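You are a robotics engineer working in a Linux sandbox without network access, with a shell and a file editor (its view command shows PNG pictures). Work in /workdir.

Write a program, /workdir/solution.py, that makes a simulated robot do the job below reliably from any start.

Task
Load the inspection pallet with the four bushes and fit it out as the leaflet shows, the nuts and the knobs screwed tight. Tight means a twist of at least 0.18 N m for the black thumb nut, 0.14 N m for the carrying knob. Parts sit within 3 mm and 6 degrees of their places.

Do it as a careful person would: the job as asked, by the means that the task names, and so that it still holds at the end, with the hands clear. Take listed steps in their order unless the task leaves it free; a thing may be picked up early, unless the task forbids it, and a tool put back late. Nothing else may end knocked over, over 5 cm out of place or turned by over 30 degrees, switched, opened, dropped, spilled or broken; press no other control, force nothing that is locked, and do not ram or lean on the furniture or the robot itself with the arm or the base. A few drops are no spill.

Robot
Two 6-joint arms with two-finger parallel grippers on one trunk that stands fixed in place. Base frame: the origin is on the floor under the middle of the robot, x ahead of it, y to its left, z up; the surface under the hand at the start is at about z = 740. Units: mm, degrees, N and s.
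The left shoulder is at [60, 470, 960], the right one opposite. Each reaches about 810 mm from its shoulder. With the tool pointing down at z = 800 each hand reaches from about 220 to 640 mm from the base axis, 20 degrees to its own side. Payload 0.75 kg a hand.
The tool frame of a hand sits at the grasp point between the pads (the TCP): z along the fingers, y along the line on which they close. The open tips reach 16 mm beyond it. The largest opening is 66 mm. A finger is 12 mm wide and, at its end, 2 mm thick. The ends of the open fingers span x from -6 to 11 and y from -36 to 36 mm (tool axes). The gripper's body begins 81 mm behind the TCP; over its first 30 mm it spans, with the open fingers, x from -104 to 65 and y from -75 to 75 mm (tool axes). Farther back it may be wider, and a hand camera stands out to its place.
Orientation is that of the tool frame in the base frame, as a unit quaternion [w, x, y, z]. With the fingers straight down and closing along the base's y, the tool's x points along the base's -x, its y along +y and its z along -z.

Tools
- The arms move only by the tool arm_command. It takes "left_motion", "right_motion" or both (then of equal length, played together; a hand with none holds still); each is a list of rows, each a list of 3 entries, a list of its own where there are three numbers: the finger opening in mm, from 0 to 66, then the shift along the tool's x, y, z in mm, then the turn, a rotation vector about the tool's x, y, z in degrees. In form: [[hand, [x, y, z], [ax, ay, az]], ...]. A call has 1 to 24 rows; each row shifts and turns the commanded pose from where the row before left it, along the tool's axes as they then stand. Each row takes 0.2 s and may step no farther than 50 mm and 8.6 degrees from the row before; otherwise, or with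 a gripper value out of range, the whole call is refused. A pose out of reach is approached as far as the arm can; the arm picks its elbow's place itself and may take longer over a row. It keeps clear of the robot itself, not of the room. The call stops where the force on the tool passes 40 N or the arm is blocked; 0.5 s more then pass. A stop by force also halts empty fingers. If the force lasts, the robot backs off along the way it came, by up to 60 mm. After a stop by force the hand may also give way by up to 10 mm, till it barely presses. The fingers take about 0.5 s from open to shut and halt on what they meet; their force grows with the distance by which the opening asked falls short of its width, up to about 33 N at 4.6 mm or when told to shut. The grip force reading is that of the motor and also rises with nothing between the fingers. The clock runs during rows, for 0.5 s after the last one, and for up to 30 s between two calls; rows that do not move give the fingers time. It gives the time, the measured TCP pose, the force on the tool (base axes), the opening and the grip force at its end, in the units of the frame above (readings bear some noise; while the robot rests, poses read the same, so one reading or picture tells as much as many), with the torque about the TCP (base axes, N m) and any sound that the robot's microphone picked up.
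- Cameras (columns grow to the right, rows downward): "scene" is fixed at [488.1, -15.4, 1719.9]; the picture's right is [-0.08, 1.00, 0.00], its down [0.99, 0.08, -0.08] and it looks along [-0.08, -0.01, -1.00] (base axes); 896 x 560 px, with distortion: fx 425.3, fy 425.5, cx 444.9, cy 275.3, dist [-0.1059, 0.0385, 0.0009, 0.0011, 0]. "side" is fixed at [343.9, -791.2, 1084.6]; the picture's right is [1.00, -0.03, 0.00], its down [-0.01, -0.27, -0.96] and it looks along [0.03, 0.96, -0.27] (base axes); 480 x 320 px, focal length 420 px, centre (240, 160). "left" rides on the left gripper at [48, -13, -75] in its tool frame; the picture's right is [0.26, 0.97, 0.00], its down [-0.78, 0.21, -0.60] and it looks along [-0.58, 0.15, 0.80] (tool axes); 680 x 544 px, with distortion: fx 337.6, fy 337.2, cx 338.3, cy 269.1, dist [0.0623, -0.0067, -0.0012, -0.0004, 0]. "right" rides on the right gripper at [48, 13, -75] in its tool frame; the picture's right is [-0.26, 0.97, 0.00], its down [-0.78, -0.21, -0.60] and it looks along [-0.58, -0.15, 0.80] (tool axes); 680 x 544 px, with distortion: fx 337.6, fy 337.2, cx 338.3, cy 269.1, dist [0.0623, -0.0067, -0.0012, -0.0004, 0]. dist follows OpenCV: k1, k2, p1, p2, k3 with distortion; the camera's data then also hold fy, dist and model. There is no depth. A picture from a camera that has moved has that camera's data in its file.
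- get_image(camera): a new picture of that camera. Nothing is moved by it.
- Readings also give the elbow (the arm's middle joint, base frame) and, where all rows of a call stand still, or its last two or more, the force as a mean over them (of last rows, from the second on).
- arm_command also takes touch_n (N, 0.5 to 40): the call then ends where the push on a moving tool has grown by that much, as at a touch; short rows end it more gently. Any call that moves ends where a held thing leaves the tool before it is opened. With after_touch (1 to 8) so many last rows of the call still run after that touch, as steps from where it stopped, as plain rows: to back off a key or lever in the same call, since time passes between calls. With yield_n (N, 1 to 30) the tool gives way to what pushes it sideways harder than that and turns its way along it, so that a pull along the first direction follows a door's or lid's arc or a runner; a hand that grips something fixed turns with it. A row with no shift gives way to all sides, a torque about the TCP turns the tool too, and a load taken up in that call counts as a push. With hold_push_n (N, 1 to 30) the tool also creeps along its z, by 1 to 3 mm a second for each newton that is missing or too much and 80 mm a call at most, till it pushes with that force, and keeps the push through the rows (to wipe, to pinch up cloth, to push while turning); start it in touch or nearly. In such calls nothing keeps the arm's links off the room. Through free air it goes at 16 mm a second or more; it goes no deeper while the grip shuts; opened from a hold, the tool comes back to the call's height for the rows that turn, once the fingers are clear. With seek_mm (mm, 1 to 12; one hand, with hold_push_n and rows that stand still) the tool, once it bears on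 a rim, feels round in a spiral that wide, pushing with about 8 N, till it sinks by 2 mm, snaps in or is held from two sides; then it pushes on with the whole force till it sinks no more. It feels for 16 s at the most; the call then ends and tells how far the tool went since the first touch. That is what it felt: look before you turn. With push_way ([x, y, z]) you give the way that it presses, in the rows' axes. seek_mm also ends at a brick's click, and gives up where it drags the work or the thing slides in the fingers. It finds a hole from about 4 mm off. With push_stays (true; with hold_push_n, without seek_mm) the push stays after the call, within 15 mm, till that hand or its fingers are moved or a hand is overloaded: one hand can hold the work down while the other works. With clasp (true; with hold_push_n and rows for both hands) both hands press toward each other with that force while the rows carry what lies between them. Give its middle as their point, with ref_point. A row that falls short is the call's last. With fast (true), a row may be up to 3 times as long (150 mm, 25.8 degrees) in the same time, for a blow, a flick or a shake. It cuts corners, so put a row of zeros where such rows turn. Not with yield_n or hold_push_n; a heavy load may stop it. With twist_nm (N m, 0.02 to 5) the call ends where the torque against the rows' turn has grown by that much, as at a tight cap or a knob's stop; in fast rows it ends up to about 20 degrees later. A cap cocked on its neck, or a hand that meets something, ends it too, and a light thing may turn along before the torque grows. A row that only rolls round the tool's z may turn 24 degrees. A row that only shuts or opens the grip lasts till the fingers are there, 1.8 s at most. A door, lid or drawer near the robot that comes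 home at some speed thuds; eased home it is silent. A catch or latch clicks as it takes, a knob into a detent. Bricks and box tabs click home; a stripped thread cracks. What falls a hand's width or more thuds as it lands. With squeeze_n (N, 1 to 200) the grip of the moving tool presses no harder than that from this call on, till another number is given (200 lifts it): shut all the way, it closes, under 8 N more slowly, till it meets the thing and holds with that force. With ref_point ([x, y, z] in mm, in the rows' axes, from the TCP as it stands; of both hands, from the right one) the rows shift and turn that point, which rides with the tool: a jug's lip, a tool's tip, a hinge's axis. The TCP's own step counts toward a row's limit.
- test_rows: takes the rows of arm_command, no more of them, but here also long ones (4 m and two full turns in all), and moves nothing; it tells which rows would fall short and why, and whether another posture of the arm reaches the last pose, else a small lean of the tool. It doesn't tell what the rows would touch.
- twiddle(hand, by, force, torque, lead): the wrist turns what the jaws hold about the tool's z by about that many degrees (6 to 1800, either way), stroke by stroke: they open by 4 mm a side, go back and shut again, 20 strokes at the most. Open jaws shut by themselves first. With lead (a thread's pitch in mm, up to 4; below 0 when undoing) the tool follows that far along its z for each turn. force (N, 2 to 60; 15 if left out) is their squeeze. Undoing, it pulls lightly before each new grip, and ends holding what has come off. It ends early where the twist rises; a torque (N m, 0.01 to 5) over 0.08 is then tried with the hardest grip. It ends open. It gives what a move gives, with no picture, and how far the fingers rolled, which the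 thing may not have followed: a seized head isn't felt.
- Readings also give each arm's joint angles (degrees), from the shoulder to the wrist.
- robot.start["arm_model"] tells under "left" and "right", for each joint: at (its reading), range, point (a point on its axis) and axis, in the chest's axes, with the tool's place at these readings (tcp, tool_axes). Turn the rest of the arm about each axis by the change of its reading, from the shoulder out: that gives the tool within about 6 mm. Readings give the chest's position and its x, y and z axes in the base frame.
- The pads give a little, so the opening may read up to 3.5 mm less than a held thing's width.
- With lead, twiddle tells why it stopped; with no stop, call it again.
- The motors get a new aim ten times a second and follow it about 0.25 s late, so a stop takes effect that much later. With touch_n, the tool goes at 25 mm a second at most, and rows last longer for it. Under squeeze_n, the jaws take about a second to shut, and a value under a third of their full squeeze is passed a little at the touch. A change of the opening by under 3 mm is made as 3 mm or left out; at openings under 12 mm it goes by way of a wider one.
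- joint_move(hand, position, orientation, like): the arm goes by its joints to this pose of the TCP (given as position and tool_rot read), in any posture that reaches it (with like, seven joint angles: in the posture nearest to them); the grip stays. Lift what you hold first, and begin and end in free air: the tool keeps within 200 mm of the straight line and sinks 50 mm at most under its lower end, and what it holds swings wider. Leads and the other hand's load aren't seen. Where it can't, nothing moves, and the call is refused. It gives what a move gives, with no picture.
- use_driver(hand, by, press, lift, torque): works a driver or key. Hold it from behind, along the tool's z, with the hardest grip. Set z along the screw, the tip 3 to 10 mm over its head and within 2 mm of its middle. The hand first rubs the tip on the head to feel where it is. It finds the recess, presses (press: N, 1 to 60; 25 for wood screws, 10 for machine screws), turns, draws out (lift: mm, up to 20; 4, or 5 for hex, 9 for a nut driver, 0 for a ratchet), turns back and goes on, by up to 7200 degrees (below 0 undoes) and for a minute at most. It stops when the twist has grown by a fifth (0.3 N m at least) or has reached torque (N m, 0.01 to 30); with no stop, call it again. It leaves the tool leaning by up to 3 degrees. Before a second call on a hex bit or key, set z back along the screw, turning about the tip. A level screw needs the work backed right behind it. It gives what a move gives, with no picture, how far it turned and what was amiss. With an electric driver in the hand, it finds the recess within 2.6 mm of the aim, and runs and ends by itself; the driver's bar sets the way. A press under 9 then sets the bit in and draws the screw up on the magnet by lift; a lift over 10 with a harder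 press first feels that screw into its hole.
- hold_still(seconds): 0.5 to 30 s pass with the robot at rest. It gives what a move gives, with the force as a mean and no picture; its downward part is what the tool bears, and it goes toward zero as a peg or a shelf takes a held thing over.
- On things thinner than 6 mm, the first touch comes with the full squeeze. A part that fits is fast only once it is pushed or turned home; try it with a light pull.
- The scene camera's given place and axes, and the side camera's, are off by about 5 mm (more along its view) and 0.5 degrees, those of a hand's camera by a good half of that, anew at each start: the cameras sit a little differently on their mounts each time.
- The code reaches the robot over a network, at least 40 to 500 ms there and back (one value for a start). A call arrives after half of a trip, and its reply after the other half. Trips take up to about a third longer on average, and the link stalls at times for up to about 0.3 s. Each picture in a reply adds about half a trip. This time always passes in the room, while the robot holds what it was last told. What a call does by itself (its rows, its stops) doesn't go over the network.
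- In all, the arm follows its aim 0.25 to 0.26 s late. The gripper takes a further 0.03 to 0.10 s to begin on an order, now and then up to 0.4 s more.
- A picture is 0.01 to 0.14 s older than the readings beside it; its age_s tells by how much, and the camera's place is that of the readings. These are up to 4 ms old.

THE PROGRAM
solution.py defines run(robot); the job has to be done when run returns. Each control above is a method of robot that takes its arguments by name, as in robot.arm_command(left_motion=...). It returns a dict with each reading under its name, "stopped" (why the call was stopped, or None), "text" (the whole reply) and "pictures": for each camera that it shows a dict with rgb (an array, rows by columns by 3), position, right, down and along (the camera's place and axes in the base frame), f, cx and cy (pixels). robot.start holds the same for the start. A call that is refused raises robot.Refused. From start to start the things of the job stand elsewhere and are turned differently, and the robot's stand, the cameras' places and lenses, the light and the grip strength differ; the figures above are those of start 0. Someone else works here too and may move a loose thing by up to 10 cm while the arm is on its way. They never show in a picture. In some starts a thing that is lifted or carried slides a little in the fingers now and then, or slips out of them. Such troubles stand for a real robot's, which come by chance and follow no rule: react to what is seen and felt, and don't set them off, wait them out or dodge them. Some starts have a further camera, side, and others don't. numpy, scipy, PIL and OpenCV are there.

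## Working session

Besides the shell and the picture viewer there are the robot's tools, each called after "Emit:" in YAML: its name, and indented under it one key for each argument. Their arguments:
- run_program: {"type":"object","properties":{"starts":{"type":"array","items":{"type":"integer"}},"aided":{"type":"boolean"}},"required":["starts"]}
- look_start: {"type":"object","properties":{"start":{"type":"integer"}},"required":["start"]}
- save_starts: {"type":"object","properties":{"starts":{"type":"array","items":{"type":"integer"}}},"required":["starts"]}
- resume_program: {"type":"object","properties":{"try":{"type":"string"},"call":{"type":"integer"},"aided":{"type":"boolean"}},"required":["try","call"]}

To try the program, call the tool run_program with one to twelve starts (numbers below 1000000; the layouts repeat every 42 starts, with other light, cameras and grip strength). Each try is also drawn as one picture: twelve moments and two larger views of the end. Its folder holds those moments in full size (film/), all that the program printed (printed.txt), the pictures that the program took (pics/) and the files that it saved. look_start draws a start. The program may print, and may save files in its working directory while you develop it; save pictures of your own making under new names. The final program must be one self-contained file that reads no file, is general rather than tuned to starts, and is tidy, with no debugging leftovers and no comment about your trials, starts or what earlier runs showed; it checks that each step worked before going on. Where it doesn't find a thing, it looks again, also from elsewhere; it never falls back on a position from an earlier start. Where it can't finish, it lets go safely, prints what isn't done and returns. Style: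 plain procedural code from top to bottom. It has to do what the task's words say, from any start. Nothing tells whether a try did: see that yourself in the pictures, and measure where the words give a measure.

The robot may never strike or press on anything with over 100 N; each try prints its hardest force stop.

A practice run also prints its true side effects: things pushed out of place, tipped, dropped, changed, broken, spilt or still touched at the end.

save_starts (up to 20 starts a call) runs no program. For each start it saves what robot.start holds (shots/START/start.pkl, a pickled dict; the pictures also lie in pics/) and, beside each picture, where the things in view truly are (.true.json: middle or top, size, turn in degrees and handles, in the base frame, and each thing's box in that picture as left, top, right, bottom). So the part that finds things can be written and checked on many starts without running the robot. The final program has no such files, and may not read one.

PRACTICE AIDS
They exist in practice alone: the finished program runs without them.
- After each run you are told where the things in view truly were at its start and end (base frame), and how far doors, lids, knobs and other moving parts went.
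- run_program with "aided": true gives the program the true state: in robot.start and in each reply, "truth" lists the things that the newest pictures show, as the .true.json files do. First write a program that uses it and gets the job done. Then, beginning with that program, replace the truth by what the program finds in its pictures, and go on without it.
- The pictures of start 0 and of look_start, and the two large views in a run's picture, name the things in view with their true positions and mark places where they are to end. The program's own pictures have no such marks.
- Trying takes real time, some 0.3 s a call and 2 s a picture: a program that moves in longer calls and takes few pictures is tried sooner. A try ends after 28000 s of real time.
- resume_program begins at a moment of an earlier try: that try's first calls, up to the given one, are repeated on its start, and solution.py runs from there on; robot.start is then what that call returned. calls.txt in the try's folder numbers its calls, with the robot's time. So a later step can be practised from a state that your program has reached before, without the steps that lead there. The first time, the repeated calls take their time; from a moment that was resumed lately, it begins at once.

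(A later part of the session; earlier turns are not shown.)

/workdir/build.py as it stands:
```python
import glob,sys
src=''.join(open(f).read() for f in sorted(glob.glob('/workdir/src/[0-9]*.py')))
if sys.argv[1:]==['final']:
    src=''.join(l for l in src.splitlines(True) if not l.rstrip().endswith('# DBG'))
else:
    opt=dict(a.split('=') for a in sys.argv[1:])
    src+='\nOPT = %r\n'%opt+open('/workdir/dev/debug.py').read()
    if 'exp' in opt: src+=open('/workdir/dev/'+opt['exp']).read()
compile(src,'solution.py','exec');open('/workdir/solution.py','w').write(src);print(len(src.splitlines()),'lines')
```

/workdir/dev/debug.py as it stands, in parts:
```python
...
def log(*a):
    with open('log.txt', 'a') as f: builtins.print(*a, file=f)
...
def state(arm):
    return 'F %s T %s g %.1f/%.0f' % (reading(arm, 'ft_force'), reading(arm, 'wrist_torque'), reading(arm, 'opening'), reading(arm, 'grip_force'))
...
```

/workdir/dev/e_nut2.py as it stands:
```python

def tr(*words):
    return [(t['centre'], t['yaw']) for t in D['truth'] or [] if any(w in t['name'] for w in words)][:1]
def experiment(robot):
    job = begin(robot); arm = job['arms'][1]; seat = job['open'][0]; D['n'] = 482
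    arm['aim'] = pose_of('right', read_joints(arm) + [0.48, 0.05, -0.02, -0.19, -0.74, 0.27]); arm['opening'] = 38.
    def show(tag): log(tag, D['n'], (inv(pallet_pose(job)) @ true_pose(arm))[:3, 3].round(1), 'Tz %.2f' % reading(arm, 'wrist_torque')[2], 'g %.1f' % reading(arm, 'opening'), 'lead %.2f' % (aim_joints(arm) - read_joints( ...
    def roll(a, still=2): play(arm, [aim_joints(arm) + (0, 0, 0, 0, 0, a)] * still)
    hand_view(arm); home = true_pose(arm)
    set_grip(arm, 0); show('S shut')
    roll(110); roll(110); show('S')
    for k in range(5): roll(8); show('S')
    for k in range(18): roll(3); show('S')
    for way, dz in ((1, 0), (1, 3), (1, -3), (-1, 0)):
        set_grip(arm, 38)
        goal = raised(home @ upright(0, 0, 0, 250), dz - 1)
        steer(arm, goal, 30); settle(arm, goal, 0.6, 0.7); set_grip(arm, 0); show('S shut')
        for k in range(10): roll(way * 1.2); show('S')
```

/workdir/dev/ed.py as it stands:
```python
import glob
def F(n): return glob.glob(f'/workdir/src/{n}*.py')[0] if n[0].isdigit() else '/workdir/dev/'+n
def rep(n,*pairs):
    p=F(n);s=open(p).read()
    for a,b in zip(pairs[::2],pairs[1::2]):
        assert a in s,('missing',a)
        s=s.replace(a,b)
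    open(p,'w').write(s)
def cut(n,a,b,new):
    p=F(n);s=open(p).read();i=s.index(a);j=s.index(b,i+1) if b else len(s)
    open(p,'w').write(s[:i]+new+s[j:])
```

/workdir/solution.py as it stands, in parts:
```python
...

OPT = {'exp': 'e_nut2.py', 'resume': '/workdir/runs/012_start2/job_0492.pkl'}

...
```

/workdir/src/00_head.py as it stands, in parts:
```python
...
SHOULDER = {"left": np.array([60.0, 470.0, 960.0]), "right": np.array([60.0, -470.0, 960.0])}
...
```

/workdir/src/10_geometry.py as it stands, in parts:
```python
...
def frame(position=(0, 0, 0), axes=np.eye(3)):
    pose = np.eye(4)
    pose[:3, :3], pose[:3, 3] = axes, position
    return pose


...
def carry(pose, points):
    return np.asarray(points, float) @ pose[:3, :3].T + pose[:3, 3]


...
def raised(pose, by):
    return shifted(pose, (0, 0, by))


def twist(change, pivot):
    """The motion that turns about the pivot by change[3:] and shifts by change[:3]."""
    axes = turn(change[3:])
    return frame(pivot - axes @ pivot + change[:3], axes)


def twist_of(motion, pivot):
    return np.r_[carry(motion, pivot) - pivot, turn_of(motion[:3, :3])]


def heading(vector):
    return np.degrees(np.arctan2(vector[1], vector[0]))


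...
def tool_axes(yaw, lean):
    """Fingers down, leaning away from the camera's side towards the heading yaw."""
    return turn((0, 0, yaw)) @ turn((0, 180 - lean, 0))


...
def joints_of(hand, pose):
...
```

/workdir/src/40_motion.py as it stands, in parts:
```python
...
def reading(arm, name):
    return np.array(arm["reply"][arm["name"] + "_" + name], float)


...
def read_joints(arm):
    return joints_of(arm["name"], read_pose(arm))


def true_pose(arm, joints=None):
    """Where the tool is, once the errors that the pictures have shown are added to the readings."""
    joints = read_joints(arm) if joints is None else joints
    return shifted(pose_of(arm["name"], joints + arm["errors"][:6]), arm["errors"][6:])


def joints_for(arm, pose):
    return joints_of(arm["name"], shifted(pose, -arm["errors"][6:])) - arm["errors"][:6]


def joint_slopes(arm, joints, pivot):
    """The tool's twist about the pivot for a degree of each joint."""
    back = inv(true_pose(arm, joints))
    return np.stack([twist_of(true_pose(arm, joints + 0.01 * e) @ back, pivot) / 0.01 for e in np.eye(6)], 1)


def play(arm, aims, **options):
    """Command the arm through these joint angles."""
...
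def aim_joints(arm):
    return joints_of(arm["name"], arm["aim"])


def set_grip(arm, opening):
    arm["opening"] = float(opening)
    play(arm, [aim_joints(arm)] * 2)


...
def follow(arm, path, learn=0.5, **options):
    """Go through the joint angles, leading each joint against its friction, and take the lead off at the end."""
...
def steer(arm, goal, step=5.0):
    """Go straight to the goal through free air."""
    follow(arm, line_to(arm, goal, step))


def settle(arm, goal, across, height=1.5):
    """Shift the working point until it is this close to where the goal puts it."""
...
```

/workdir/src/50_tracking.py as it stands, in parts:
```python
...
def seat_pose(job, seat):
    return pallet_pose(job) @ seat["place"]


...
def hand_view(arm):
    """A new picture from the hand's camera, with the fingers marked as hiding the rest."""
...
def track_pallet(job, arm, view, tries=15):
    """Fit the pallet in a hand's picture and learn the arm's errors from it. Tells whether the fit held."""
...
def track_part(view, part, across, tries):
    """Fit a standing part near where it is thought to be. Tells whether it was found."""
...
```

```bash
cd /workdir; grep -E "^S|!|Trace|Error" runs/014_start2/log.txt | sed "s/  */ /g; s/\.0,/,/g; s/\.0\]/]/g; s/\[ /[/g; s/ \]/]/g; s/\[(\[.*, \(80.\)\]/\1/" | cut -c1-200
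```

```text
S shut 484 [-42.3 0.7 61.6] Tz -0.04 g 24.8 lead 0.19 J6 -151.7 809, -149.0)]
S 486 [-42.7 -0.6 61.3] Tz 0.04 g 24.8 lead 0.54 J6 67.9 808, -9.0)]
S 487 [-42.8 -0.5 61.3] Tz 0.06 g 24.8 lead 0.61 J6 75.9 808, -17.0)]
S 488 [-42.8 -0.4 61.3] Tz 0.07 g 24.8 lead 0.60 J6 83.9 808, -25.0)]
S 489 [-42.9 -0.3 61.3] Tz 0.05 g 24.8 lead 0.77 J6 91.7 808, -33.0)]
S 490 [-42.9 -0.3 61.3] Tz 0.06 g 24.8 lead 0.96 J6 99.5 808, -40.0)]
S 491 [-43. -0.2 61.3] Tz 0.05 g 24.8 lead 1.05 J6 107.4 808, -48.0)]
S 492 [-43. -0.1 61.3] Tz 0.08 g 24.8 lead 1.02 J6 110.5 808, -51.0)]
S 493 [-43. -0.1 61.3] Tz 0.09 g 24.8 lead 0.87 J6 113.6 808, -54.0)]
S 494 [-43. -0.1 61.3] Tz 0.09 g 24.8 lead 1.17 J6 116.3 808, -57.0)]
S 495 [-42.8 -0. 61.3] Tz 0.13 g 24.8 lead 1.22 J6 119.3 808, -60.0)]
S 496 [-42.8 -0. 61.2] Tz 0.13 g 24.8 lead 1.29 J6 122.2 808, -63.0)]
S 497 [-42.8 0.1 61.2] Tz 0.10 g 24.8 lead 1.14 J6 125.4 808, -66.0)]
S 498 [-42.8 0. 61.2] Tz 0.16 g 24.8 lead 1.40 J6 128.1 808, -69.0)]
S 499 [-42.8 0. 61.2] Tz 0.13 g 24.8 lead 1.50 J6 131.0 808, -72.0)]
S 500 [-42.7 0.2 61.2] Tz 0.10 g 24.8 lead 1.39 J6 134.1 808, -75.0)]
S 501 [-42.7 0.2 61.2] Tz 0.15 g 24.8 lead 1.47 J6 137.0 808, -77.0)]
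S 502 [-42.8 0.3 61.2] Tz 0.18 g 24.8 lead 1.70 J6 139.8 808, -80.0)]
S 503 [-42.9 0.2 61.2] Tz 0.15 g 24.6 lead 1.52 J6 143.0 808, -80.0)]
S 504 [-43. 0.4 61.3] Tz 0.15 g 24.6 lead 1.41 J6 146.1 808, -81.0)]
S 505 [-42.6 0.3 61.3] Tz 0.09 g 25.0 lead 0.95 J6 149.5 808, -81.0)]
S 506 [-42.7 0.4 61.3] Tz 0.14 g 25.0 lead 1.29 J6 152.2 808, -82.0)]
S 507 [-43.2 0.7 60.9] Tz 0.16 g 25.0 lead 1.35 J6 155.1 808, -82.0)]
S 508 [-43.2 0.7 61.] Tz 0.14 g 25.0 lead 1.66 J6 157.8 808, -84.0)]
S 509 [-43.2 0.8 61.1] Tz 0.21 g 25.0 lead 1.75 J6 160.7 808, -86.0)]
S shut 517 [-41.3 0.4 60.] Tz 0.02 g 24.8 lead 0.17 J6 98.1 808, -86.0)]
S 518 [-41.4 0.4 60.] Tz 0.10 g 24.8 lead 1.20 J6 98.2 808, -86.0)]
S 519 [-41.4 0.4 60.] Tz 0.11 g 24.8 lead 1.58 J6 99.1 808, -87.0)]
S 520 [-41.5 0.4 60.1] Tz 0.13 g 24.8 lead 1.15 J6 100.7 808, -87.0)]
S 521 [-41.4 0.4 60.2] Tz 0.13 g 24.8 lead 1.47 J6 101.6 808, -88.0)]
S 522 [-41.4 0.4 60.2] Tz 0.17 g 24.8 lead 1.35 J6 102.9 808, -88.0)]
S 523 [-41.4 0.3 60.2] Tz 0.13 g 24.8 lead 1.66 J6 103.8 808, -89.0)]
S 524 [-41.4 0.3 60.2] Tz 0.14 g 24.8 lead 1.43 J6 105.2 808, -89.0)]
S 525 [-41.3 0.3 60.2] Tz 0.17 g 24.6 lead 1.50 J6 106.3 808, -89.0)]
S 526 [-41.4 0.3 60.2] Tz 0.17 g 24.6 lead 1.62 J6 107.4 808, -90.0)]
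S 527 [-41.4 0.2 60.3] Tz 0.15 g 24.7 lead 1.31 J6 108.9 808, -90.0)]
S shut 532 [-42.1 0.2 64.] Tz -0.03 g 24.8 lead 0.04 J6 98.4 808, -90.0)]
S 533 [-42.1 0.3 64.] Tz 0.07 g 24.8 lead 0.99 J6 98.6 808, -90.0)]
S 534 [-42.1 0.3 64.] Tz 0.10 g 24.8 lead 0.98 J6 99.8 808, -90.0)]
S 535 [-42.1 0.3 64.] Tz 0.12 g 24.8 lead 1.05 J6 100.9 808, -91.0)]
S 536 [-42.1 0.3 64.2] Tz 0.10 g 24.8 lead 1.29 J6 101.9 808, -91.0)]
S 537 [-42.2 0.1 64.2] Tz 0.12 g 24.8 lead 0.93 J6 103.5 808, -91.0)]
S 538 [-42.3 0.3 64.1] Tz 0.14 g 24.8 lead 0.96 J6 104.6 808, -91.0)]
S 539 [-42.2 0.2 64.1] Tz 0.17 g 24.8 lead 1.38 J6 105.4 808, -92.0)]
S 540 [-42.2 0.2 64.1] Tz 0.17 g 24.8 lead 1.29 J6 106.7 808, -92.0)]
S 541 [-42.3 0.1 64.1] Tz 0.18 g 24.8 lead 1.05 J6 108.1 808, -92.0)]
S 542 [-42.3 0.1 64.2] Tz 0.16 g 24.8 lead 1.37 J6 109.0 808, -93.0)]
S shut 551 [-41.7 0.5 57.4] Tz -0.02 g 24.7 lead 0.12 J6 98.2 808, -93.0)]
S 552 [-41.7 0.5 57.4] Tz 0.07 g 24.7 lead 1.21 J6 98.4 808, -93.0)]
S 553 [-41.9 0.3 57.7] Tz 0.04 g 25.0 lead 0.96 J6 99.8 808, -93.0)]
S 554 [-41.9 0.4 57.6] Tz 0.07 g 25.0 lead 0.92 J6 101.0 808, -93.0)]
S 555 [-41.8 0.5 57.6] Tz 0.14 g 25.0 lead 1.22 J6 102.0 808, -93.0)]
S 556 [-41.7 0.4 57.6] Tz 0.08 g 25.0 lead 1.00 J6 103.4 808, -93.0)]
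S 557 [-41.7 0.5 57.6] Tz 0.12 g 25.0 lead 1.07 J6 104.5 808, -93.0)]
S 558 [-41.6 0.4 57.6] Tz 0.11 g 25.0 lead 1.09 J6 105.7 808, -94.0)]
S 559 [-41.7 0.4 57.6] Tz 0.18 g 25.0 lead 1.35 J6 106.6 808, -94.0)]
S 560 [-41.8 0.3 57.6] Tz 0.15 g 25.0 lead 1.51 J6 107.7 808, -94.0)]
S 561 [-41.7 0.3 57.7] Tz 0.17 g 24.8 lead 1.23 J6 109.1 808, -95.0)]
S shut 572 [-41.5 0.6 60.4] Tz 0.00 g 24.8 lead 0.21 J6 97.9 808, -95.0)]
S 573 [-41.5 0.6 60.4] Tz -0.11 g 24.8 lead -0.74 J6 97.7 808, -94.0)]
S 574 [-41.4 0.6 60.4] Tz -0.14 g 24.8 lead -0.86 J6 96.6 808, -94.0)]
S 575 [-41.4 0.6 60.5] Tz -0.14 g 24.7 lead -0.93 J6 95.5 808, -93.0)]
S 576 [-41.3 0.7 60.5] Tz -0.17 g 25.0 lead -0.94 J6 94.3 808, -93.0)]
S 577 [-41.2 0.8 60.5] Tz -0.15 g 25.0 lead -0.95 J6 93.1 808, -93.0)]
S 578 [-41.2 0.8 60.6] Tz -0.17 g 25.0 lead -1.24 J6 92.2 808, -92.0)]
S 579 [-41.2 0.9 60.6] Tz -0.13 g 25.0 lead -1.11 J6 90.8 808, -92.0)]
S 580 [-41. 0.8 61.] Tz -0.16 g 25.0 lead -1.12 J6 89.7 808, -92.0)]
S 581 [-41. 0.9 61.1] Tz -0.18 g 25.0 lead -1.14 J6 88.5 808, -91.0)]
S 582 [-41. 1. 61.1] Tz -0.19 g 25.0 lead -1.27 J6 87.4 808, -91.0)]
```

```bash
cd /workdir; grep -h "grip [0-9]* 0 " runs/*/log.txt | sed 's/.* g //' | cut -d/ -f2 | sort | uniq -c | tr '\n' ' '; python3 - <<'EOF'
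import sys; sys.path.insert(0,'dev')
from ed import *
cut('e_nut2.py',"    roll(110)",None,'''    roll(140); roll(150); show('S')
    c = true_pose(arm)[:3, 3] * (1, 1, 0) + (0, 0, 810.); h = heading(c - SHOULDER['right'])
    def regrip(x, z, lean=0, yaw=0):
        set_grip(arm, 38)
        axes = tool_axes(h + yaw, lean); arm['point'] = np.array([x, 0, z])
        goal = frame(c - axes @ arm['point'], axes)
        b = true_pose(arm); w = twist_of(goal @ inv(b), c); n = int(norm(w[3:]) / 8) + 2
        follow(arm, [joints_for(arm, twist(w * k / n, c) @ b) for k in range(1, n + 1)])
        settle(arm, goal, 0.8, 0.8); set_grip(arm, 0); show('S shut x %s z %s lean %s' % (x, z, lean))
    def swing(a, n):
        b = true_pose(arm); lead = aim_joints(arm) - read_joints(arm)
        play(arm, [joints_for(arm, twist(np.array([0, 0, 0, 0, 0, -a * k / n]), c) @ b) + lead for k in range(1, n + 1)]); show('S swing %s %s' % (a, n))
    regrip(0, 10)
    a0 = arm['aim']
    for d in range(3, 22, 3):
        play(arm, [joints_of('right', raised(a0, -d))] * 3); show('S push %d Fz %.1f' % (d, reading(arm, 'ft_force')[2]))
        if true_pose(arm)[2, 3] < 817: break
    play(arm, [joints_of('right', a0)] * 2)
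    regrip(0, 10); roll(20, 1); show('S fast'); roll(20, 1); show('S fast')
    regrip(0, 10); play(arm, [aim_joints(arm)] * 6, squeeze_n=200); log('S squeeze', state(arm)); swing(20, 24)
    for x, z, lean in ((3, 10, 0), (6, 10, 0), (3, 7, 0), (3, 8, 30), (3, 2, 55)):
        regrip(x, z, lean, 15); swing(12, 12); swing(12, 12); swing(16, 2)
    regrip(0, 9)
    arm['reply'] = robot.twiddle(hand='right', by=40, force=60, torque=0.3); show('S twiddle')
''')
EOF
python3 build.py exp=e_nut2.py resume=/workdir/runs/012_start2/job_0492.pkl
```

```text
      2 19      34 20       5 23       1 32       9 33       1 34 1158 lines
```

Emit:
resume_program:
  try: "012_start2"
  call: 482
  aided: true

```text
start 2: the program ran to its end; ended at 984 s after 90 calls; force stops 0; side effects: none; picture: runs/015_start2/film.png
truly, at the start (base frame, mm): inspection pallet middle [452.0, -228.0, 777.0], turned -88.0 degrees; blue mandrel middle [358.0, -396.0, 764.0], turned 90.0 degrees; turned bush middle [313.0, -208.0, 751.0], turned -64.0 degrees; blue mandrel middle [358.0, -450.0, 764.0], turned 90.0 degrees; turned bush middle [314.0, -119.0, 751.0], turned -17.0 degrees; blue mandrel middle [412.0, -396.0, 764.0], turned 90.0 degrees; turned bush middle [503.0, -64.0, 751.0], turned 93.0 degrees; blue mandrel middle [412.0, -450.0, 764.0], turned 90.0 degrees; turned bush middle [470.0, 22.0, 751.0], turned -118.0 degrees; datum ball middle [466.0, -396.0, 771.0], turned 90.0 degrees; datum ball middle [466.0, -450.0, 771.0], turned 90.0 degrees; datum ball middle [520.0, -396.0, 771.0], turned 90.0 degrees; bridge clamp middle [309.0, 30.0, 745.0], turned 60.0 degrees; bridge clamp middle [353.0, -41.0, 745.0], turned -139.0 degrees; black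 thumb nut middle [417.0, -56.0, 747.0], turned -21.0 degrees; carrying knob middle [372.0, -536.0, 760.0], turned -126.0 degrees
truly, at the end (base frame, mm): inspection pallet middle [451.0, -228.0, 777.0], turned -87.0 degrees; blue mandrel middle [413.0, -188.0, 765.0], turned 98.0 degrees; turned bush middle [414.0, -189.0, 780.0], turned -71.0 degrees; blue mandrel middle [417.0, -271.0, 765.0], turned 105.0 degrees; turned bush middle [485.0, -184.0, 780.0], turned -37.0 degrees; blue mandrel middle [485.0, -184.0, 765.0], turned 114.0 degrees; turned bush middle [489.0, -268.0, 780.0], turned 75.0 degrees; blue mandrel middle [489.0, -268.0, 765.0], turned 112.0 degrees; turned bush middle [418.0, -271.0, 780.0], turned 151.0 degrees; datum ball middle [466.0, -396.0, 771.0], turned 90.0 degrees; datum ball middle [466.0, -450.0, 771.0], turned 89.0 degrees; datum ball middle [520.0, -396.0, 771.0], turned 90.0 degrees; bridge clamp middle [450.0, -186.0, 796.0], turned 93.0 degrees; bridge clamp middle [453.0, -270.0, 796.0], turned -87.0 degrees; black thumb nut middle [449.0, -186.0, 808.0], turned -98.0 degrees; carrying knob middle [372.0, -536.0, 760.0], turned -126.0 degrees
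```

```bash
cd /workdir; cat > dev/N.sh <<'EOF'
grep -E "^S|!|Trace|Error" /workdir/runs/$1/log.txt | sed "s/  */ /g; s/\.0,/,/g; s/\.0\]/]/g; s/\[ /[/g; s/ \]/]/g; s/\[(\[.*, \([78]..\)\]/\1/; s/\.0)\]//" | cut -c1-${2:-200}
EOF
chmod +x dev/N.sh; dev/N.sh 015_start2
```

```text
S shut 484 [-42.3 0.7 61.6] Tz -0.04 g 24.8 lead 0.19 J6 -151.7 809, -149
S 486 [-42.7 0.4 61.] Tz 0.17 g 24.8 lead 1.38 J6 137.1 808, -77
S shut x 0 z 10 lean 0 494 [-42.3 -0.3 60.8] Tz 0.04 g 24.8 lead -0.02 J6 -1.3 808, -77
S push 3 Fz 4.2 495 [-42.3 -0.2 60.7] Tz -0.01 g 24.8 lead -0.03 J6 -1.3 808, -77
S push 6 Fz 6.8 496 [-42.2 0.1 60.5] Tz -0.03 g 24.8 lead 0.06 J6 -1.4 808, -77
S push 9 Fz 9.3 497 [-42.5 0.6 60.] Tz 0.01 g 24.8 lead 0.09 J6 -1.5 808, -77
S push 12 Fz 8.1 498 [-43. 1.3 59.3] Tz -0.04 g 24.8 lead -0.13 J6 -1.3 808, -77
S push 15 Fz 10.5 499 [-43.4 1.9 58.5] Tz 0.02 g 24.8 lead -0.09 J6 -1.3 808, -77
S push 18 Fz 12.3 500 [-44.2 3. 56.2] Tz -0.02 g 24.8 lead -0.06 J6 -1.4 808, -77
S shut x 0 z 10 lean 0 508 [-43.3 -0.1 60.8] Tz 0.01 g 24.8 lead 0.08 J6 -1.8 808, -76
S fast 509 [-42.5 0.2 60.9] Tz 0.15 g 25.2 lead 1.44 J6 16.8 808, -82
S fast 510 [-41.7 0.8 61.4] Tz 0.17 g 25.2 lead 1.27 J6 37.0 808, -83
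S shut x 0 z 10 lean 0 515 [-43. -0.6 60.8] Tz -0.03 g 24.6 lead 0.05 J6 -1.5 808, -83
S squeeze F [-1.7 -1.9 0.2] T [0.03 -0.14 -0.05] g 24.6/20
S swing 20 24 517 [-42.4 0. 61.1] Tz 0.09 g 25.0 lead 1.20 J6 17.5 808, -85
S shut x 3 z 10 lean 0 520 [-46.4 1.6 60.7] Tz -0.02 g 25.0 lead 0.11 J6 -16.5 808, -85
S swing 12 12 521 [-45.4 2.4 60.9] Tz 0.14 g 25.0 lead 1.02 J6 -5.5 808, -86
S swing 12 12 522 [-44.4 3.2 60.9] Tz 0.12 g 24.8 lead 1.16 J6 6.3 808, -87
S swing 16 2 523 [-42.7 3.1 61.1] Tz 0.18 g 25.0 lead 1.52 J6 21.8 808, -87
S shut x 6 z 10 lean 0 529 [-47.9 3.5 60.6] Tz -0.03 g 25.1 lead 0.17 J6 -16.2 808, -88
S swing 12 12 530 [-46.8 4.2 60.8] Tz 0.11 g 25.0 lead 1.21 J6 -5.4 808, -88
S swing 12 12 531 [-45.4 5.3 61.2] Tz 0.09 g 25.0 lead 0.98 J6 6.6 808, -89
S swing 16 2 532 [-43.5 7.2 61.3] Tz 0.15 g 25.0 lead 1.60 J6 21.7 808, -90
S shut x 3 z 7 lean 0 536 [-45.8 1.3 56.3] Tz -0.01 g 25.0 lead 0.24 J6 -16.5 808, -90
S swing 12 12 537 [-44.8 2. 56.8] Tz 0.06 g 25.1 lead 0.92 J6 -5.1 808, -91
S swing 12 12 538 [-44. 2.5 56.8] Tz 0.09 g 24.7 lead 1.00 J6 6.8 808, -91
S swing 16 2 539 [-42.8 3.2 56.7] Tz 0.18 g 25.0 lead 1.54 J6 22.2 808, -92
S shut x 3 z 8 lean 30 549 [-43.7 -0.8 59.1] Tz 0.06 g 25.0 lead 0.58 J6 -49.6 808, -91
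S swing 12 12 550 [-44. 0.3 58.5] Tz 0.12 g 25.0 lead 1.29 J6 -13.7 808, -92
S swing 12 12 551 [-42.9 -0.7 58.8] Tz 0.08 g 24.7 lead 4.03 J6 27.5 808, -93
S swing 16 2 552 [-42.3 -3.6 59.5] Tz 0.21 g 24.8 lead 2.70 J6 65.4 808, -93
 ! 554 arm_command None ["right hand out of reach, approached as far as the arm can: row 4 (row 4: the arm can't take that pose from this posture; short by 11.0 mm and 5.0 degrees)"]
 ! 555 arm_command None ["right hand out of reach, approached as far as the arm can: row 1 (row 1: the arm can't take that pose from this posture; short by 3.0 mm and 6.0 degrees)"]
S shut x 3 z 2 lean 55 560 [-42.3 1. 53.8] Tz -0.35 g 25.2 lead -1.35 J6 90.5 808, -93
S swing 12 12 561 [-41.9 -0.5 54.5] Tz 0.29 g 24.6 lead 2.26 J6 96.5 808, -97
S swing 12 12 562 [-41.5 0.6 55.1] Tz 0.23 g 25.0 lead 1.95 J6 102.9 808, -98
S swing 16 2 563 [-39.6 3.5 55.2] Tz 0.31 g 23.9 lead 0.31 J6 111.0 808, -98
S shut x 0 z 9 lean 0 571 [-43.3 0.2 58.9] Tz 0.04 g 25.1 lead -0.98 J6 10.6 808, -97
 ! 572 twiddle None ['fingers rolled: 40.0', 'strokes: 1']
S twiddle 572 [-41.2 0.4 59.1] Tz 0.01 g 39.2 lead -41.32 J6 50.9 808, -98
```

```bash
cd /workdir; python3 - <<'EOF'
import sys; sys.path.insert(0,'dev')
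from ed import *
cut('e_nut2.py',"    regrip(0, 10)\n    a0",None,'''    KP = np.radians([43, 265, 227, 78, 37, 10.4])
    set_grip(arm, 38)
    arm['point'] = np.array([0, 0, 15.5]); axes = tool_axes(h + 60, 0); c = seat_pose(job, seat)[:3, 3] * (1, 1, 0) + (0, 0, 814)
    goal = frame(c - axes @ arm['point'], axes)
    b = true_pose(arm); roll(-100); roll(-97)
    steer(arm, raised(goal, 12)); v = hand_view(arm); track_pallet(job, arm, v); part = {'kind': 'nut', 'pose': seat_pose(job, seat)}; track_part(v, part, 2, 10)
    goal = frame(part['pose'][:3, 3] + (0, 0, 14) - axes @ arm['point'], axes)
    set_grip(arm, 19)
    settle(arm, raised(goal, 2.5), 0.5, 1.0); show('S above')
    steer(arm, raised(true_pose(arm), -3), 1); show('S touch')
    spin = 0
    for F in (4, 8, 15, 25, 32):
        q = read_joints(arm); J = joint_slopes(arm, q, carry(true_pose(arm), arm['point']))
        a = q - arm['droop'] - F * np.degrees(J[2]) / 1000 / KP; a[5] = aim_joints(arm)[5]
        play(arm, [a] * 3); show('S press %d %s' % (F, reading(arm, 'ft_force')))
        if F > 10:
            for k in range(7): roll(4); show('S Fz %.0f' % reading(arm, 'ft_force')[2])
    for k in range(4): roll(20); show('S Fz %.0f' % reading(arm, 'ft_force')[2])
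    hand_view(arm)
''')
EOF
python3 build.py exp=e_nut2.py resume=/workdir/runs/012_start2/job_0492.pkl
```

```text
1165 lines
```

Emit:
resume_program:
  try: "012_start2"
  call: 482
  aided: true

```text
start 2: the program ran to its end; ended at 874 s after 40 calls; force stops 1, the hardest at 44 N; side effects: none; picture: runs/016_start2/film.png
truly, at the start (base frame, mm): inspection pallet middle [452.0, -228.0, 777.0], turned -88.0 degrees; blue mandrel middle [358.0, -396.0, 764.0], turned 90.0 degrees; turned bush middle [313.0, -208.0, 751.0], turned -64.0 degrees; blue mandrel middle [358.0, -450.0, 764.0], turned 90.0 degrees; turned bush middle [314.0, -119.0, 751.0], turned -17.0 degrees; blue mandrel middle [412.0, -396.0, 764.0], turned 90.0 degrees; turned bush middle [503.0, -64.0, 751.0], turned 93.0 degrees; blue mandrel middle [412.0, -450.0, 764.0], turned 90.0 degrees; turned bush middle [470.0, 22.0, 751.0], turned -118.0 degrees; datum ball middle [466.0, -396.0, 771.0], turned 90.0 degrees; datum ball middle [466.0, -450.0, 771.0], turned 90.0 degrees; datum ball middle [520.0, -396.0, 771.0], turned 90.0 degrees; bridge clamp middle [309.0, 30.0, 745.0], turned 60.0 degrees; bridge clamp middle [353.0, -41.0, 745.0], turned -139.0 degrees; black thumb nut middle [417.0, -56.0, 747.0], turned -21.0 degrees; carrying knob middle [372.0, -536.0, 760.0], turned -126.0 degrees
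truly, at the end (base frame, mm): inspection pallet middle [453.0, -228.0, 777.0], turned -88.0 degrees; blue mandrel middle [416.0, -187.0, 765.0], turned 97.0 degrees; turned bush middle [416.0, -187.0, 780.0], turned -72.0 degrees; blue mandrel middle [418.0, -270.0, 765.0], turned 104.0 degrees; turned bush middle [488.0, -184.0, 780.0], turned -38.0 degrees; blue mandrel middle [487.0, -184.0, 765.0], turned 113.0 degrees; turned bush middle [490.0, -268.0, 780.0], turned 74.0 degrees; blue mandrel middle [490.0, -268.0, 765.0], turned 111.0 degrees; turned bush middle [419.0, -270.0, 780.0], turned 151.0 degrees; datum ball middle [466.0, -396.0, 771.0], turned 90.0 degrees; datum ball middle [466.0, -450.0, 771.0], turned 89.0 degrees; datum ball middle [520.0, -396.0, 771.0], turned 90.0 degrees; bridge clamp middle [452.0, -186.0, 796.0], turned 93.0 degrees; bridge clamp middle [455.0, -269.0, 796.0], turned -88.0 degrees; black thumb nut middle [451.0, -186.0, 808.0], turned -96.0 degrees; carrying knob middle [372.0, -536.0, 760.0], turned -126.0 degrees
           ~~~~^^^^^^^^^^^^^^^^^^^^^^^^^^^^^^^^^^^^^^^^^^^^^^^^^^^^^
  File "solution.py", line 585, in play
    raise Trouble(f"the {arm['name']} arm was stopped: {arm['reply']['stopped']}")
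<run_path>.Trouble: the right arm was stopped: stopped in row 2 (right hand): the force on the tool passed its limit at 44 N (the readings are from after the stop); the commanded pose is now the measured one
```

```bash
cd /workdir; dev/N.sh 016_start2; ls runs/016_start2/*.jpg
```

```text
S shut 484 [-42.3 0.7 61.6] Tz -0.04 g 24.8 lead 0.19 J6 -151.7 809, -149
S 486 [-42.6 0.4 61.] Tz 0.16 g 24.8 lead 1.23 J6 137.3 808, -77
S above 494 [-41.9 0.3 70.8] Tz -0.01 g 18.8 lead 0.47 J6 -62.0 808, -77
S touch 495 [-41.7 0.4 68.9] Tz -0.02 g 18.7 lead 0.27 J6 -61.9 808, -77
S press 4 [1.7 0.4 2.8] 496 [-41.8 0.6 68.8] Tz 0.00 g 18.8 lead 0.27 J6 -61.9 808, -77
S press 8 [-0.4 -0.7 6.9] 497 [-41.8 0.6 68.8] Tz -0.02 g 19.0 lead 0.31 J6 -61.9 808, -77
S press 15 [1. 0.2 15.9] 498 [-41.8 0.7 68.7] Tz 0.02 g 19.0 lead 0.31 J6 -61.9 808, -77
S Fz 13 499 [-41.8 0.7 68.7] Tz 0.12 g 19.0 lead 1.20 J6 -58.8 808, -79
S Fz 15 500 [-41.8 0.9 68.6] Tz 0.13 g 19.1 lead 1.20 J6 -54.8 808, -79
S Fz 16 501 [-41.5 0.9 68.6] Tz 0.18 g 19.1 lead 1.13 J6 -50.7 808, -80
S Fz 13 502 [-41.2 0.9 68.6] Tz 0.12 g 19.0 lead 1.31 J6 -46.9 808, -80
S Fz 14 503 [-40.9 0.7 68.5] Tz 0.14 g 19.0 lead 1.06 J6 -42.6 808, -80
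S Fz 13 504 [-40.7 0.8 68.5] Tz 0.13 g 19.0 lead 1.08 J6 -38.7 808, -81
S Fz 15 505 [-40.5 0.8 68.5] Tz 0.05 g 18.8 lead 1.16 J6 -34.7 808, -81
S press 25 [0.4 -0.2 26.6] 506 [-40.4 0.9 68.3] Tz 0.12 g 18.8 lead 0.81 J6 -34.4 808, -81
S Fz 27 507 [-40.4 0.8 68.3] Tz 0.24 g 18.8 lead 1.76 J6 -31.3 808, -84
S Fz 27 508 [-40.4 0.7 68.3] Tz 0.27 g 18.8 lead 1.81 J6 -27.4 808, -88
S Fz 28 509 [-40.4 0.5 68.4] Tz 0.28 g 18.8 lead 2.06 J6 -23.7 808, -91
S Fz 26 510 [-40.3 0.4 68.4] Tz 0.22 g 18.7 lead 1.61 J6 -19.2 808, -91
S Fz 28 511 [-40.2 0.4 68.4] Tz 0.22 g 18.7 lead 1.61 J6 -15.2 808, -92
S Fz 26 512 [-39.9 0.2 68.4] Tz 0.23 g 18.7 lead 1.65 J6 -11.2 808, -92
S Fz 26 513 [-39.7 0.1 68.4] Tz 0.22 g 18.6 lead 1.55 J6 -7.1 808, -93
S press 32 [4.2 2.1 33.5] 514 [-39.6 0.1 68.3] Tz 0.15 g 18.6 lead 1.20 J6 -6.8 808, -93
S Fz 34 515 [-39.3 -0.3 68.4] Tz 0.20 g 18.6 lead 1.24 J6 -2.8 808, -94
S Fz 37 516 [-39.2 -0.4 68.4] Tz 0.27 g 18.6 lead 1.70 J6 0.7 808, -94
S Fz 35 517 [-38.9 -0.9 68.4] Tz 0.26 g 18.5 lead 1.50 J6 4.9 808, -95
S Fz 34 518 [-38.7 -1.4 68.3] Tz 0.26 g 18.5 lead 1.55 J6 8.9 808, -95
S Fz 35 519 [-38.6 -1.9 68.4] Tz 0.22 g 18.5 lead 1.34 J6 13.1 808, -95
S Fz 36 520 [-38.4 -2.5 68.3] Tz 0.27 g 18.4 lead 1.55 J6 16.9 808, -96
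S Fz 38 521 [-38.3 -3. 68.3] Tz 0.25 g 18.2 lead 1.70 J6 20.7 808, -96
 ! 522 arm_command stopped in row 2 (right hand): the force on the tool passed its limit at 44 N (the readings are from after the stop); the commanded pose is now the measured one ['stops so far: 1, t
Traceback (most recent call last):
runs/016_start2/o0491.jpg
```

```bash
cd /workdir; cp dev/e_nut2.py dev/e_nut3.py; python3 - <<'EOF'
import sys; sys.path.insert(0,'dev')
from ed import *
rep('e_nut3.py',"roll(140); roll(150); show('S')","roll(100); roll(90); show('S')")
cut('e_nut3.py',"    KP = ",None,'''    KP = np.radians([43, 265, 227, 78, 37, 10.4])
    def mean(tag):
        v = []
        for k in range(6):
            arm['reply'] = robot.hold_still(seconds=0.5); v.append(reading(arm, 'wrist_torque')[2])
        show('S %s %s' % (tag, np.array(v)))
    mean('free')
    for tq in (0.05, 0.1, 0.14, 0.17, 0.2, 0.23, 0.26):
        for k in range(2):
            regrip(0, 10)
            try: play(arm, [aim_joints(arm) + (0, 0, 0, 0, 0, (1.8 if tq < 0.15 else 1) * i) for i in range(1, 25)], twist_nm=tq)
            except Trouble: show('S stop %s' % tq); break
            mean('no stop %s' % tq)
    for way in (1, -1):
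        regrip(0, 10); mean('zero'); roll(way * 0.7); mean('small'); roll(way * 0.5); mean('more')
    regrip(0, 10)
    q = aim_joints(arm); J = joint_slopes(arm, q, carry(true_pose(arm), arm['point']))
    for F in (6, 9, 12, 15, 18, 21, 24):
        play(arm, [q - F * np.degrees(J[2]) / 1000 / KP] * 3); show('S press %d %s' % (F, reading(arm, 'ft_force')))
        if true_pose(arm)[2, 3] < 817: break
''')
EOF
python3 build.py exp=e_nut3.py resume=/workdir/runs/012_start2/job_0492.pkl
```

```text
1166 lines
```

Emit:
resume_program:
  try: "012_start2"
  call: 482
  aided: true

```text
start 2: the program ran to its end; ended at 1144 s after 191 calls; force stops 0; side effects: ip nut0 is still touched; picture: runs/017_start2/film.png
truly, at the start (base frame, mm): inspection pallet middle [452.0, -228.0, 777.0], turned -88.0 degrees; blue mandrel middle [358.0, -396.0, 764.0], turned 90.0 degrees; turned bush middle [313.0, -208.0, 751.0], turned -64.0 degrees; blue mandrel middle [358.0, -450.0, 764.0], turned 90.0 degrees; turned bush middle [314.0, -119.0, 751.0], turned -17.0 degrees; blue mandrel middle [412.0, -396.0, 764.0], turned 90.0 degrees; turned bush middle [503.0, -64.0, 751.0], turned 93.0 degrees; blue mandrel middle [412.0, -450.0, 764.0], turned 90.0 degrees; turned bush middle [470.0, 22.0, 751.0], turned -118.0 degrees; datum ball middle [466.0, -396.0, 771.0], turned 90.0 degrees; datum ball middle [466.0, -450.0, 771.0], turned 90.0 degrees; datum ball middle [520.0, -396.0, 771.0], turned 90.0 degrees; bridge clamp middle [309.0, 30.0, 745.0], turned 60.0 degrees; bridge clamp middle [353.0, -41.0, 745.0], turned -139.0 degrees; black thumb nut middle [417.0, -56.0, 747.0], turned -21.0 degrees; carrying knob middle [372.0, -536.0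, 760.0], turned -126.0 degrees
truly, at the end (base frame, mm): inspection pallet middle [452.0, -227.0, 777.0], turned -88.0 degrees; blue mandrel middle [416.0, -187.0, 766.0], turned 97.0 degrees; turned bush middle [417.0, -186.0, 780.0], turned -73.0 degrees; blue mandrel middle [418.0, -270.0, 765.0], turned 104.0 degrees; turned bush middle [488.0, -184.0, 780.0], turned -38.0 degrees; blue mandrel middle [487.0, -184.0, 766.0], turned 113.0 degrees; turned bush middle [490.0, -267.0, 780.0], turned 74.0 degrees; blue mandrel middle [490.0, -268.0, 765.0], turned 111.0 degrees; turned bush middle [419.0, -270.0, 780.0], turned 151.0 degrees; datum ball middle [466.0, -396.0, 771.0], turned 90.0 degrees; datum ball middle [466.0, -450.0, 771.0], turned 89.0 degrees; datum ball middle [520.0, -396.0, 771.0], turned 90.0 degrees; bridge clamp middle [452.0, -186.0, 796.0], turned 92.0 degrees; bridge clamp middle [454.0, -269.0, 796.0], turned -88.0 degrees; black thumb nut middle [451.0, -185.0, 808.0], turned -99.0 degrees; carrying knob middle [372.0, -536.0, 760.0], turned -126.0 degrees
```

```bash
cd /workdir; dev/N.sh 017_start2 150
```

```text
S shut 484 [-42.3 0.7 61.6] Tz -0.04 g 24.8 lead 0.19 J6 -151.7 809, -149
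S 486 [-42.4 -0.8 61.5] Tz 0.00 g 24.8 lead 0.34 J6 38.1 808, 21
S free [0.02 0.02 -0.01 -0.03 0.02 0.] 492 [-42.3 -0.7 61.4] Tz 0.00 g 24.8 lead 0.31 J6 38.2 808, 21
S shut x 0 z 10 lean 0 497 [-42.5 -0.3 60.7] Tz -0.01 g 24.8 lead -0.12 J6 -1.2 808, 21
S no stop 0.05 [0.02 0.01 0.05 0.01 0.02 0.07] 504 [-42.7 -0.4 60.6] Tz 0.07 g 24.8 lead 0.34 J6 41.6 808, -22
S shut x 0 z 10 lean 0 508 [-41.9 -0.5 60.3] Tz -0.01 g 24.7 lead 0.02 J6 -1.8 808, -22
 ! 509 arm_command stopped in row 24 (right hand): the torque grew by the amount asked; the commanded pose is now the measured one ['stopped in row 24
S stop 0.05 509 [-42.1 -0.5 60.4] Tz -0.10 g 25.0 lead 0.00 J6 37.3 808, -60
S shut x 0 z 10 lean 0 517 [-41.6 -1.4 59.4] Tz -0.01 g 25.0 lead 0.57 J6 -3.7 808, -60
 ! 518 arm_command stopped in row 9 (right hand): the torque grew by the amount asked; the commanded pose is now the measured one ['stopped in row 9 (
S stop 0.1 518 [-41.9 -1.6 59.4] Tz -0.12 g 25.0 lead 0.00 J6 8.8 808, -72
S shut x 0 z 10 lean 0 522 [-41.9 -1.1 60.3] Tz 0.01 g 24.8 lead 0.76 J6 -1.9 808, -72
 ! 523 arm_command stopped in row 15 (right hand): the torque grew by the amount asked; the commanded pose is now the measured one ['stopped in row 15
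S stop 0.14 523 [-42.1 -1.3 60.3] Tz 0.01 g 25.0 lead 0.00 J6 21.1 808, -83
S shut x 0 z 10 lean 0 527 [-42.3 -0.4 60.4] Tz -0.01 g 24.6 lead 0.48 J6 -0.9 808, -83
S no stop 0.17 [0.12 0.11 0.09 0.06 0.04 0.06] 534 [-42.4 -0.8 60.5] Tz 0.06 g 25.0 lead 0.60 J6 23.0 808, -88
S shut x 0 z 10 lean 0 539 [-42.1 -0.6 59.9] Tz -0.02 g 25.0 lead 0.30 J6 -1.1 808, -88
S no stop 0.17 [0.08 0.06 0.04 0.03 -0.03 0.01] 546 [-42.1 -0.6 60.6] Tz 0.01 g 25.0 lead 0.43 J6 22.8 808, -90
S shut x 0 z 10 lean 0 549 [-42.4 -0.3 59.9] Tz -0.01 g 25.0 lead 0.25 J6 -1.5 808, -90
S no stop 0.2 [0.1 0.09 0.06 0.04 0.06 0.03] 556 [-42.4 -0.3 60.4] Tz 0.03 g 24.6 lead 0.80 J6 21.9 808, -93
S shut x 0 z 10 lean 0 565 [-42.3 -0.6 60.4] Tz -0.03 g 25.0 lead -0.02 J6 -1.2 808, -93
S no stop 0.2 [0.12 0.08 0.11 0.06 0.04 0.06] 572 [-42.5 0.5 60.8] Tz 0.06 g 24.6 lead 0.92 J6 21.9 808, -95
S shut x 0 z 10 lean 0 577 [-42.2 -0.2 59.8] Tz -0.02 g 25.1 lead 0.22 J6 -1.9 808, -95
S no stop 0.23 [0.12 0.12 0.02 0.08 0.06 0.08] 584 [-42.3 0.2 60.] Tz 0.08 g 24.8 lead 0.85 J6 21.5 808, -96
S shut x 0 z 10 lean 0 588 [-42.3 -0.7 59.6] Tz -0.01 g 25.1 lead 0.31 J6 -1.5 808, -96
S no stop 0.23 [0.12 0.09 0.03 0.07 0.03 0.07] 595 [-42.4 -0.9 59.9] Tz 0.07 g 24.8 lead 0.69 J6 22.2 808, -98
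S shut x 0 z 10 lean 0 598 [-42.2 -0.5 60.3] Tz 0.04 g 25.0 lead 0.12 J6 -1.4 808, -98
S no stop 0.26 [0.11 0.02 0.06 0.01 0.06 0.04] 605 [-42.5 -0.1 60.4] Tz 0.04 g 24.8 lead 0.66 J6 22.0 808, -99
S shut x 0 z 10 lean 0 608 [-42.1 -0.6 60.7] Tz 0.01 g 25.0 lead 0.06 J6 -1.4 808, -99
S no stop 0.26 [0.11 0.04 0.01 0.01 0.03 0.03] 615 [-42.6 -0.2 60.9] Tz 0.03 g 24.8 lead 0.27 J6 22.4 808, -100
S shut x 0 z 10 lean 0 619 [-42.1 -0.6 59.8] Tz -0.04 g 25.0 lead 0.21 J6 -1.8 808, -100
S zero [-0.06 -0.01 0.01 0.01 0.01 0.] 625 [-42.1 -0.5 59.8] Tz 0.00 g 25.0 lead 0.35 J6 -1.9 808, -100
S small [0. 0.05 0.01 0. 0.05 0.] 632 [-42.2 -0.5 59.8] Tz 0.00 g 25.0 lead 0.68 J6 -1.6 808, -100
S more [0.05 0.02 0. -0.05 -0.02 -0.02] 639 [-42.2 -0.5 60.] Tz -0.02 g 25.0 lead 0.46 J6 -0.9 808, -100
S shut x 0 z 10 lean 0 644 [-41.9 -1.3 59.2] Tz 0.00 g 25.0 lead 0.32 J6 -1.6 808, -100
S zero [0.02 0.01 -0.01 0.02 0.02 0.03] 650 [-41.8 -1.3 59.3] Tz 0.03 g 25.0 lead 0.33 J6 -1.6 808, -100
S small [-0.04 -0.04 -0.06 -0.06 -0.02 -0.05] 657 [-41.8 -1.4 59.4] Tz -0.05 g 25.0 lead -0.02 J6 -2.0 808, -100
S more [-0.06 -0.04 -0.02 -0.02 -0.04 0.] 664 [-41.7 -1.5 59.4] Tz 0.00 g 25.0 lead 0.32 J6 -2.8 808, -99
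S shut x 0 z 10 lean 0 668 [-41.9 -1.1 60.7] Tz -0.03 g 25.0 lead 0.35 J6 -1.7 808, -99
S press 6 [-4.4 -2.6 5.6] 669 [-41.9 -1.1 60.7] Tz -0.02 g 25.0 lead 0.35 J6 -1.7 808, -99
S press 9 [-3. -1.5 4.] 670 [-41.9 -1.1 60.6] Tz 0.01 g 25.0 lead 0.27 J6 -1.6 808, -99
S press 12 [-3.4 -1.8 10.3] 671 [-41.9 -1. 60.5] Tz 0.04 g 25.0 lead 0.28 J6 -1.7 808, -99
S press 15 [-2.1 -1.4 12.] 672 [-42. -1. 59.8] Tz -0.03 g 25.1 lead 0.27 J6 -1.6 808, -99
S press 18 [-1.4 0.5 11.1] 673 [-41.6 -1.5 57.] Tz 0.02 g 25.1 lead 0.35 J6 -1.7 808, -99
```

```bash
cd /workdir; cat dev/e_plant.py; ls runs/009_start25 runs/008_start2 | grep -v jpg; grep -h -o "grip[_a-z]*[ :=]*[0-9.]*" runs/00[456]*/printed.txt | sort | uniq -c | sort -k1nr | head -5
```

```text
def experiment(robot):
    job=new_job(robot);D['job']=job;park(job['arms'][0]);arm=job['arms'][1]
    g=frame((470,-120,900),tool_axes(40,0));travel(arm,g)
    q=Rotation.from_matrix(g[:3,:3]).as_quat()
    arm['reply']=robot.joint_move(hand='right',position=g[:3,3].tolist(),orientation=np.roll(q,1).tolist());arm['aim']=g
    q=aim_joints(arm);L=[]
    sg=np.array([0.3,-1,1,1,1,1])
    def step(d,rows=3):
        nonlocal q
        play(arm,[q+d*(k+1)/rows for k in range(rows)]);q=q+d
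        L.append((arm['reply']['time'],q,read_joints(arm),reading(arm,'joint angles'),reading(arm,'ft_force'),reading(arm,'wrist_torque')));pickle.dump(L,open('plant.pkl','wb'))
    for i in range(20):step(sg*0,10)
    for j,d in ((0,.03),(1,.1),(2,.1),(4,.1),(3,.1)):
        for i in range(16):step(np.eye(6)[j]*d,1)
    for i in range(10):step(sg*0,10)
runs/008_start2:
calls.txt
film
film.png
log.txt
pics
plant.pkl
printed.txt
solution.py

runs/009_start25:
calls.txt
film
film.png
log.txt
pics
plant.pkl
printed.txt
solution.py
      2 grip_force
      2 grip_force: 0.0
```

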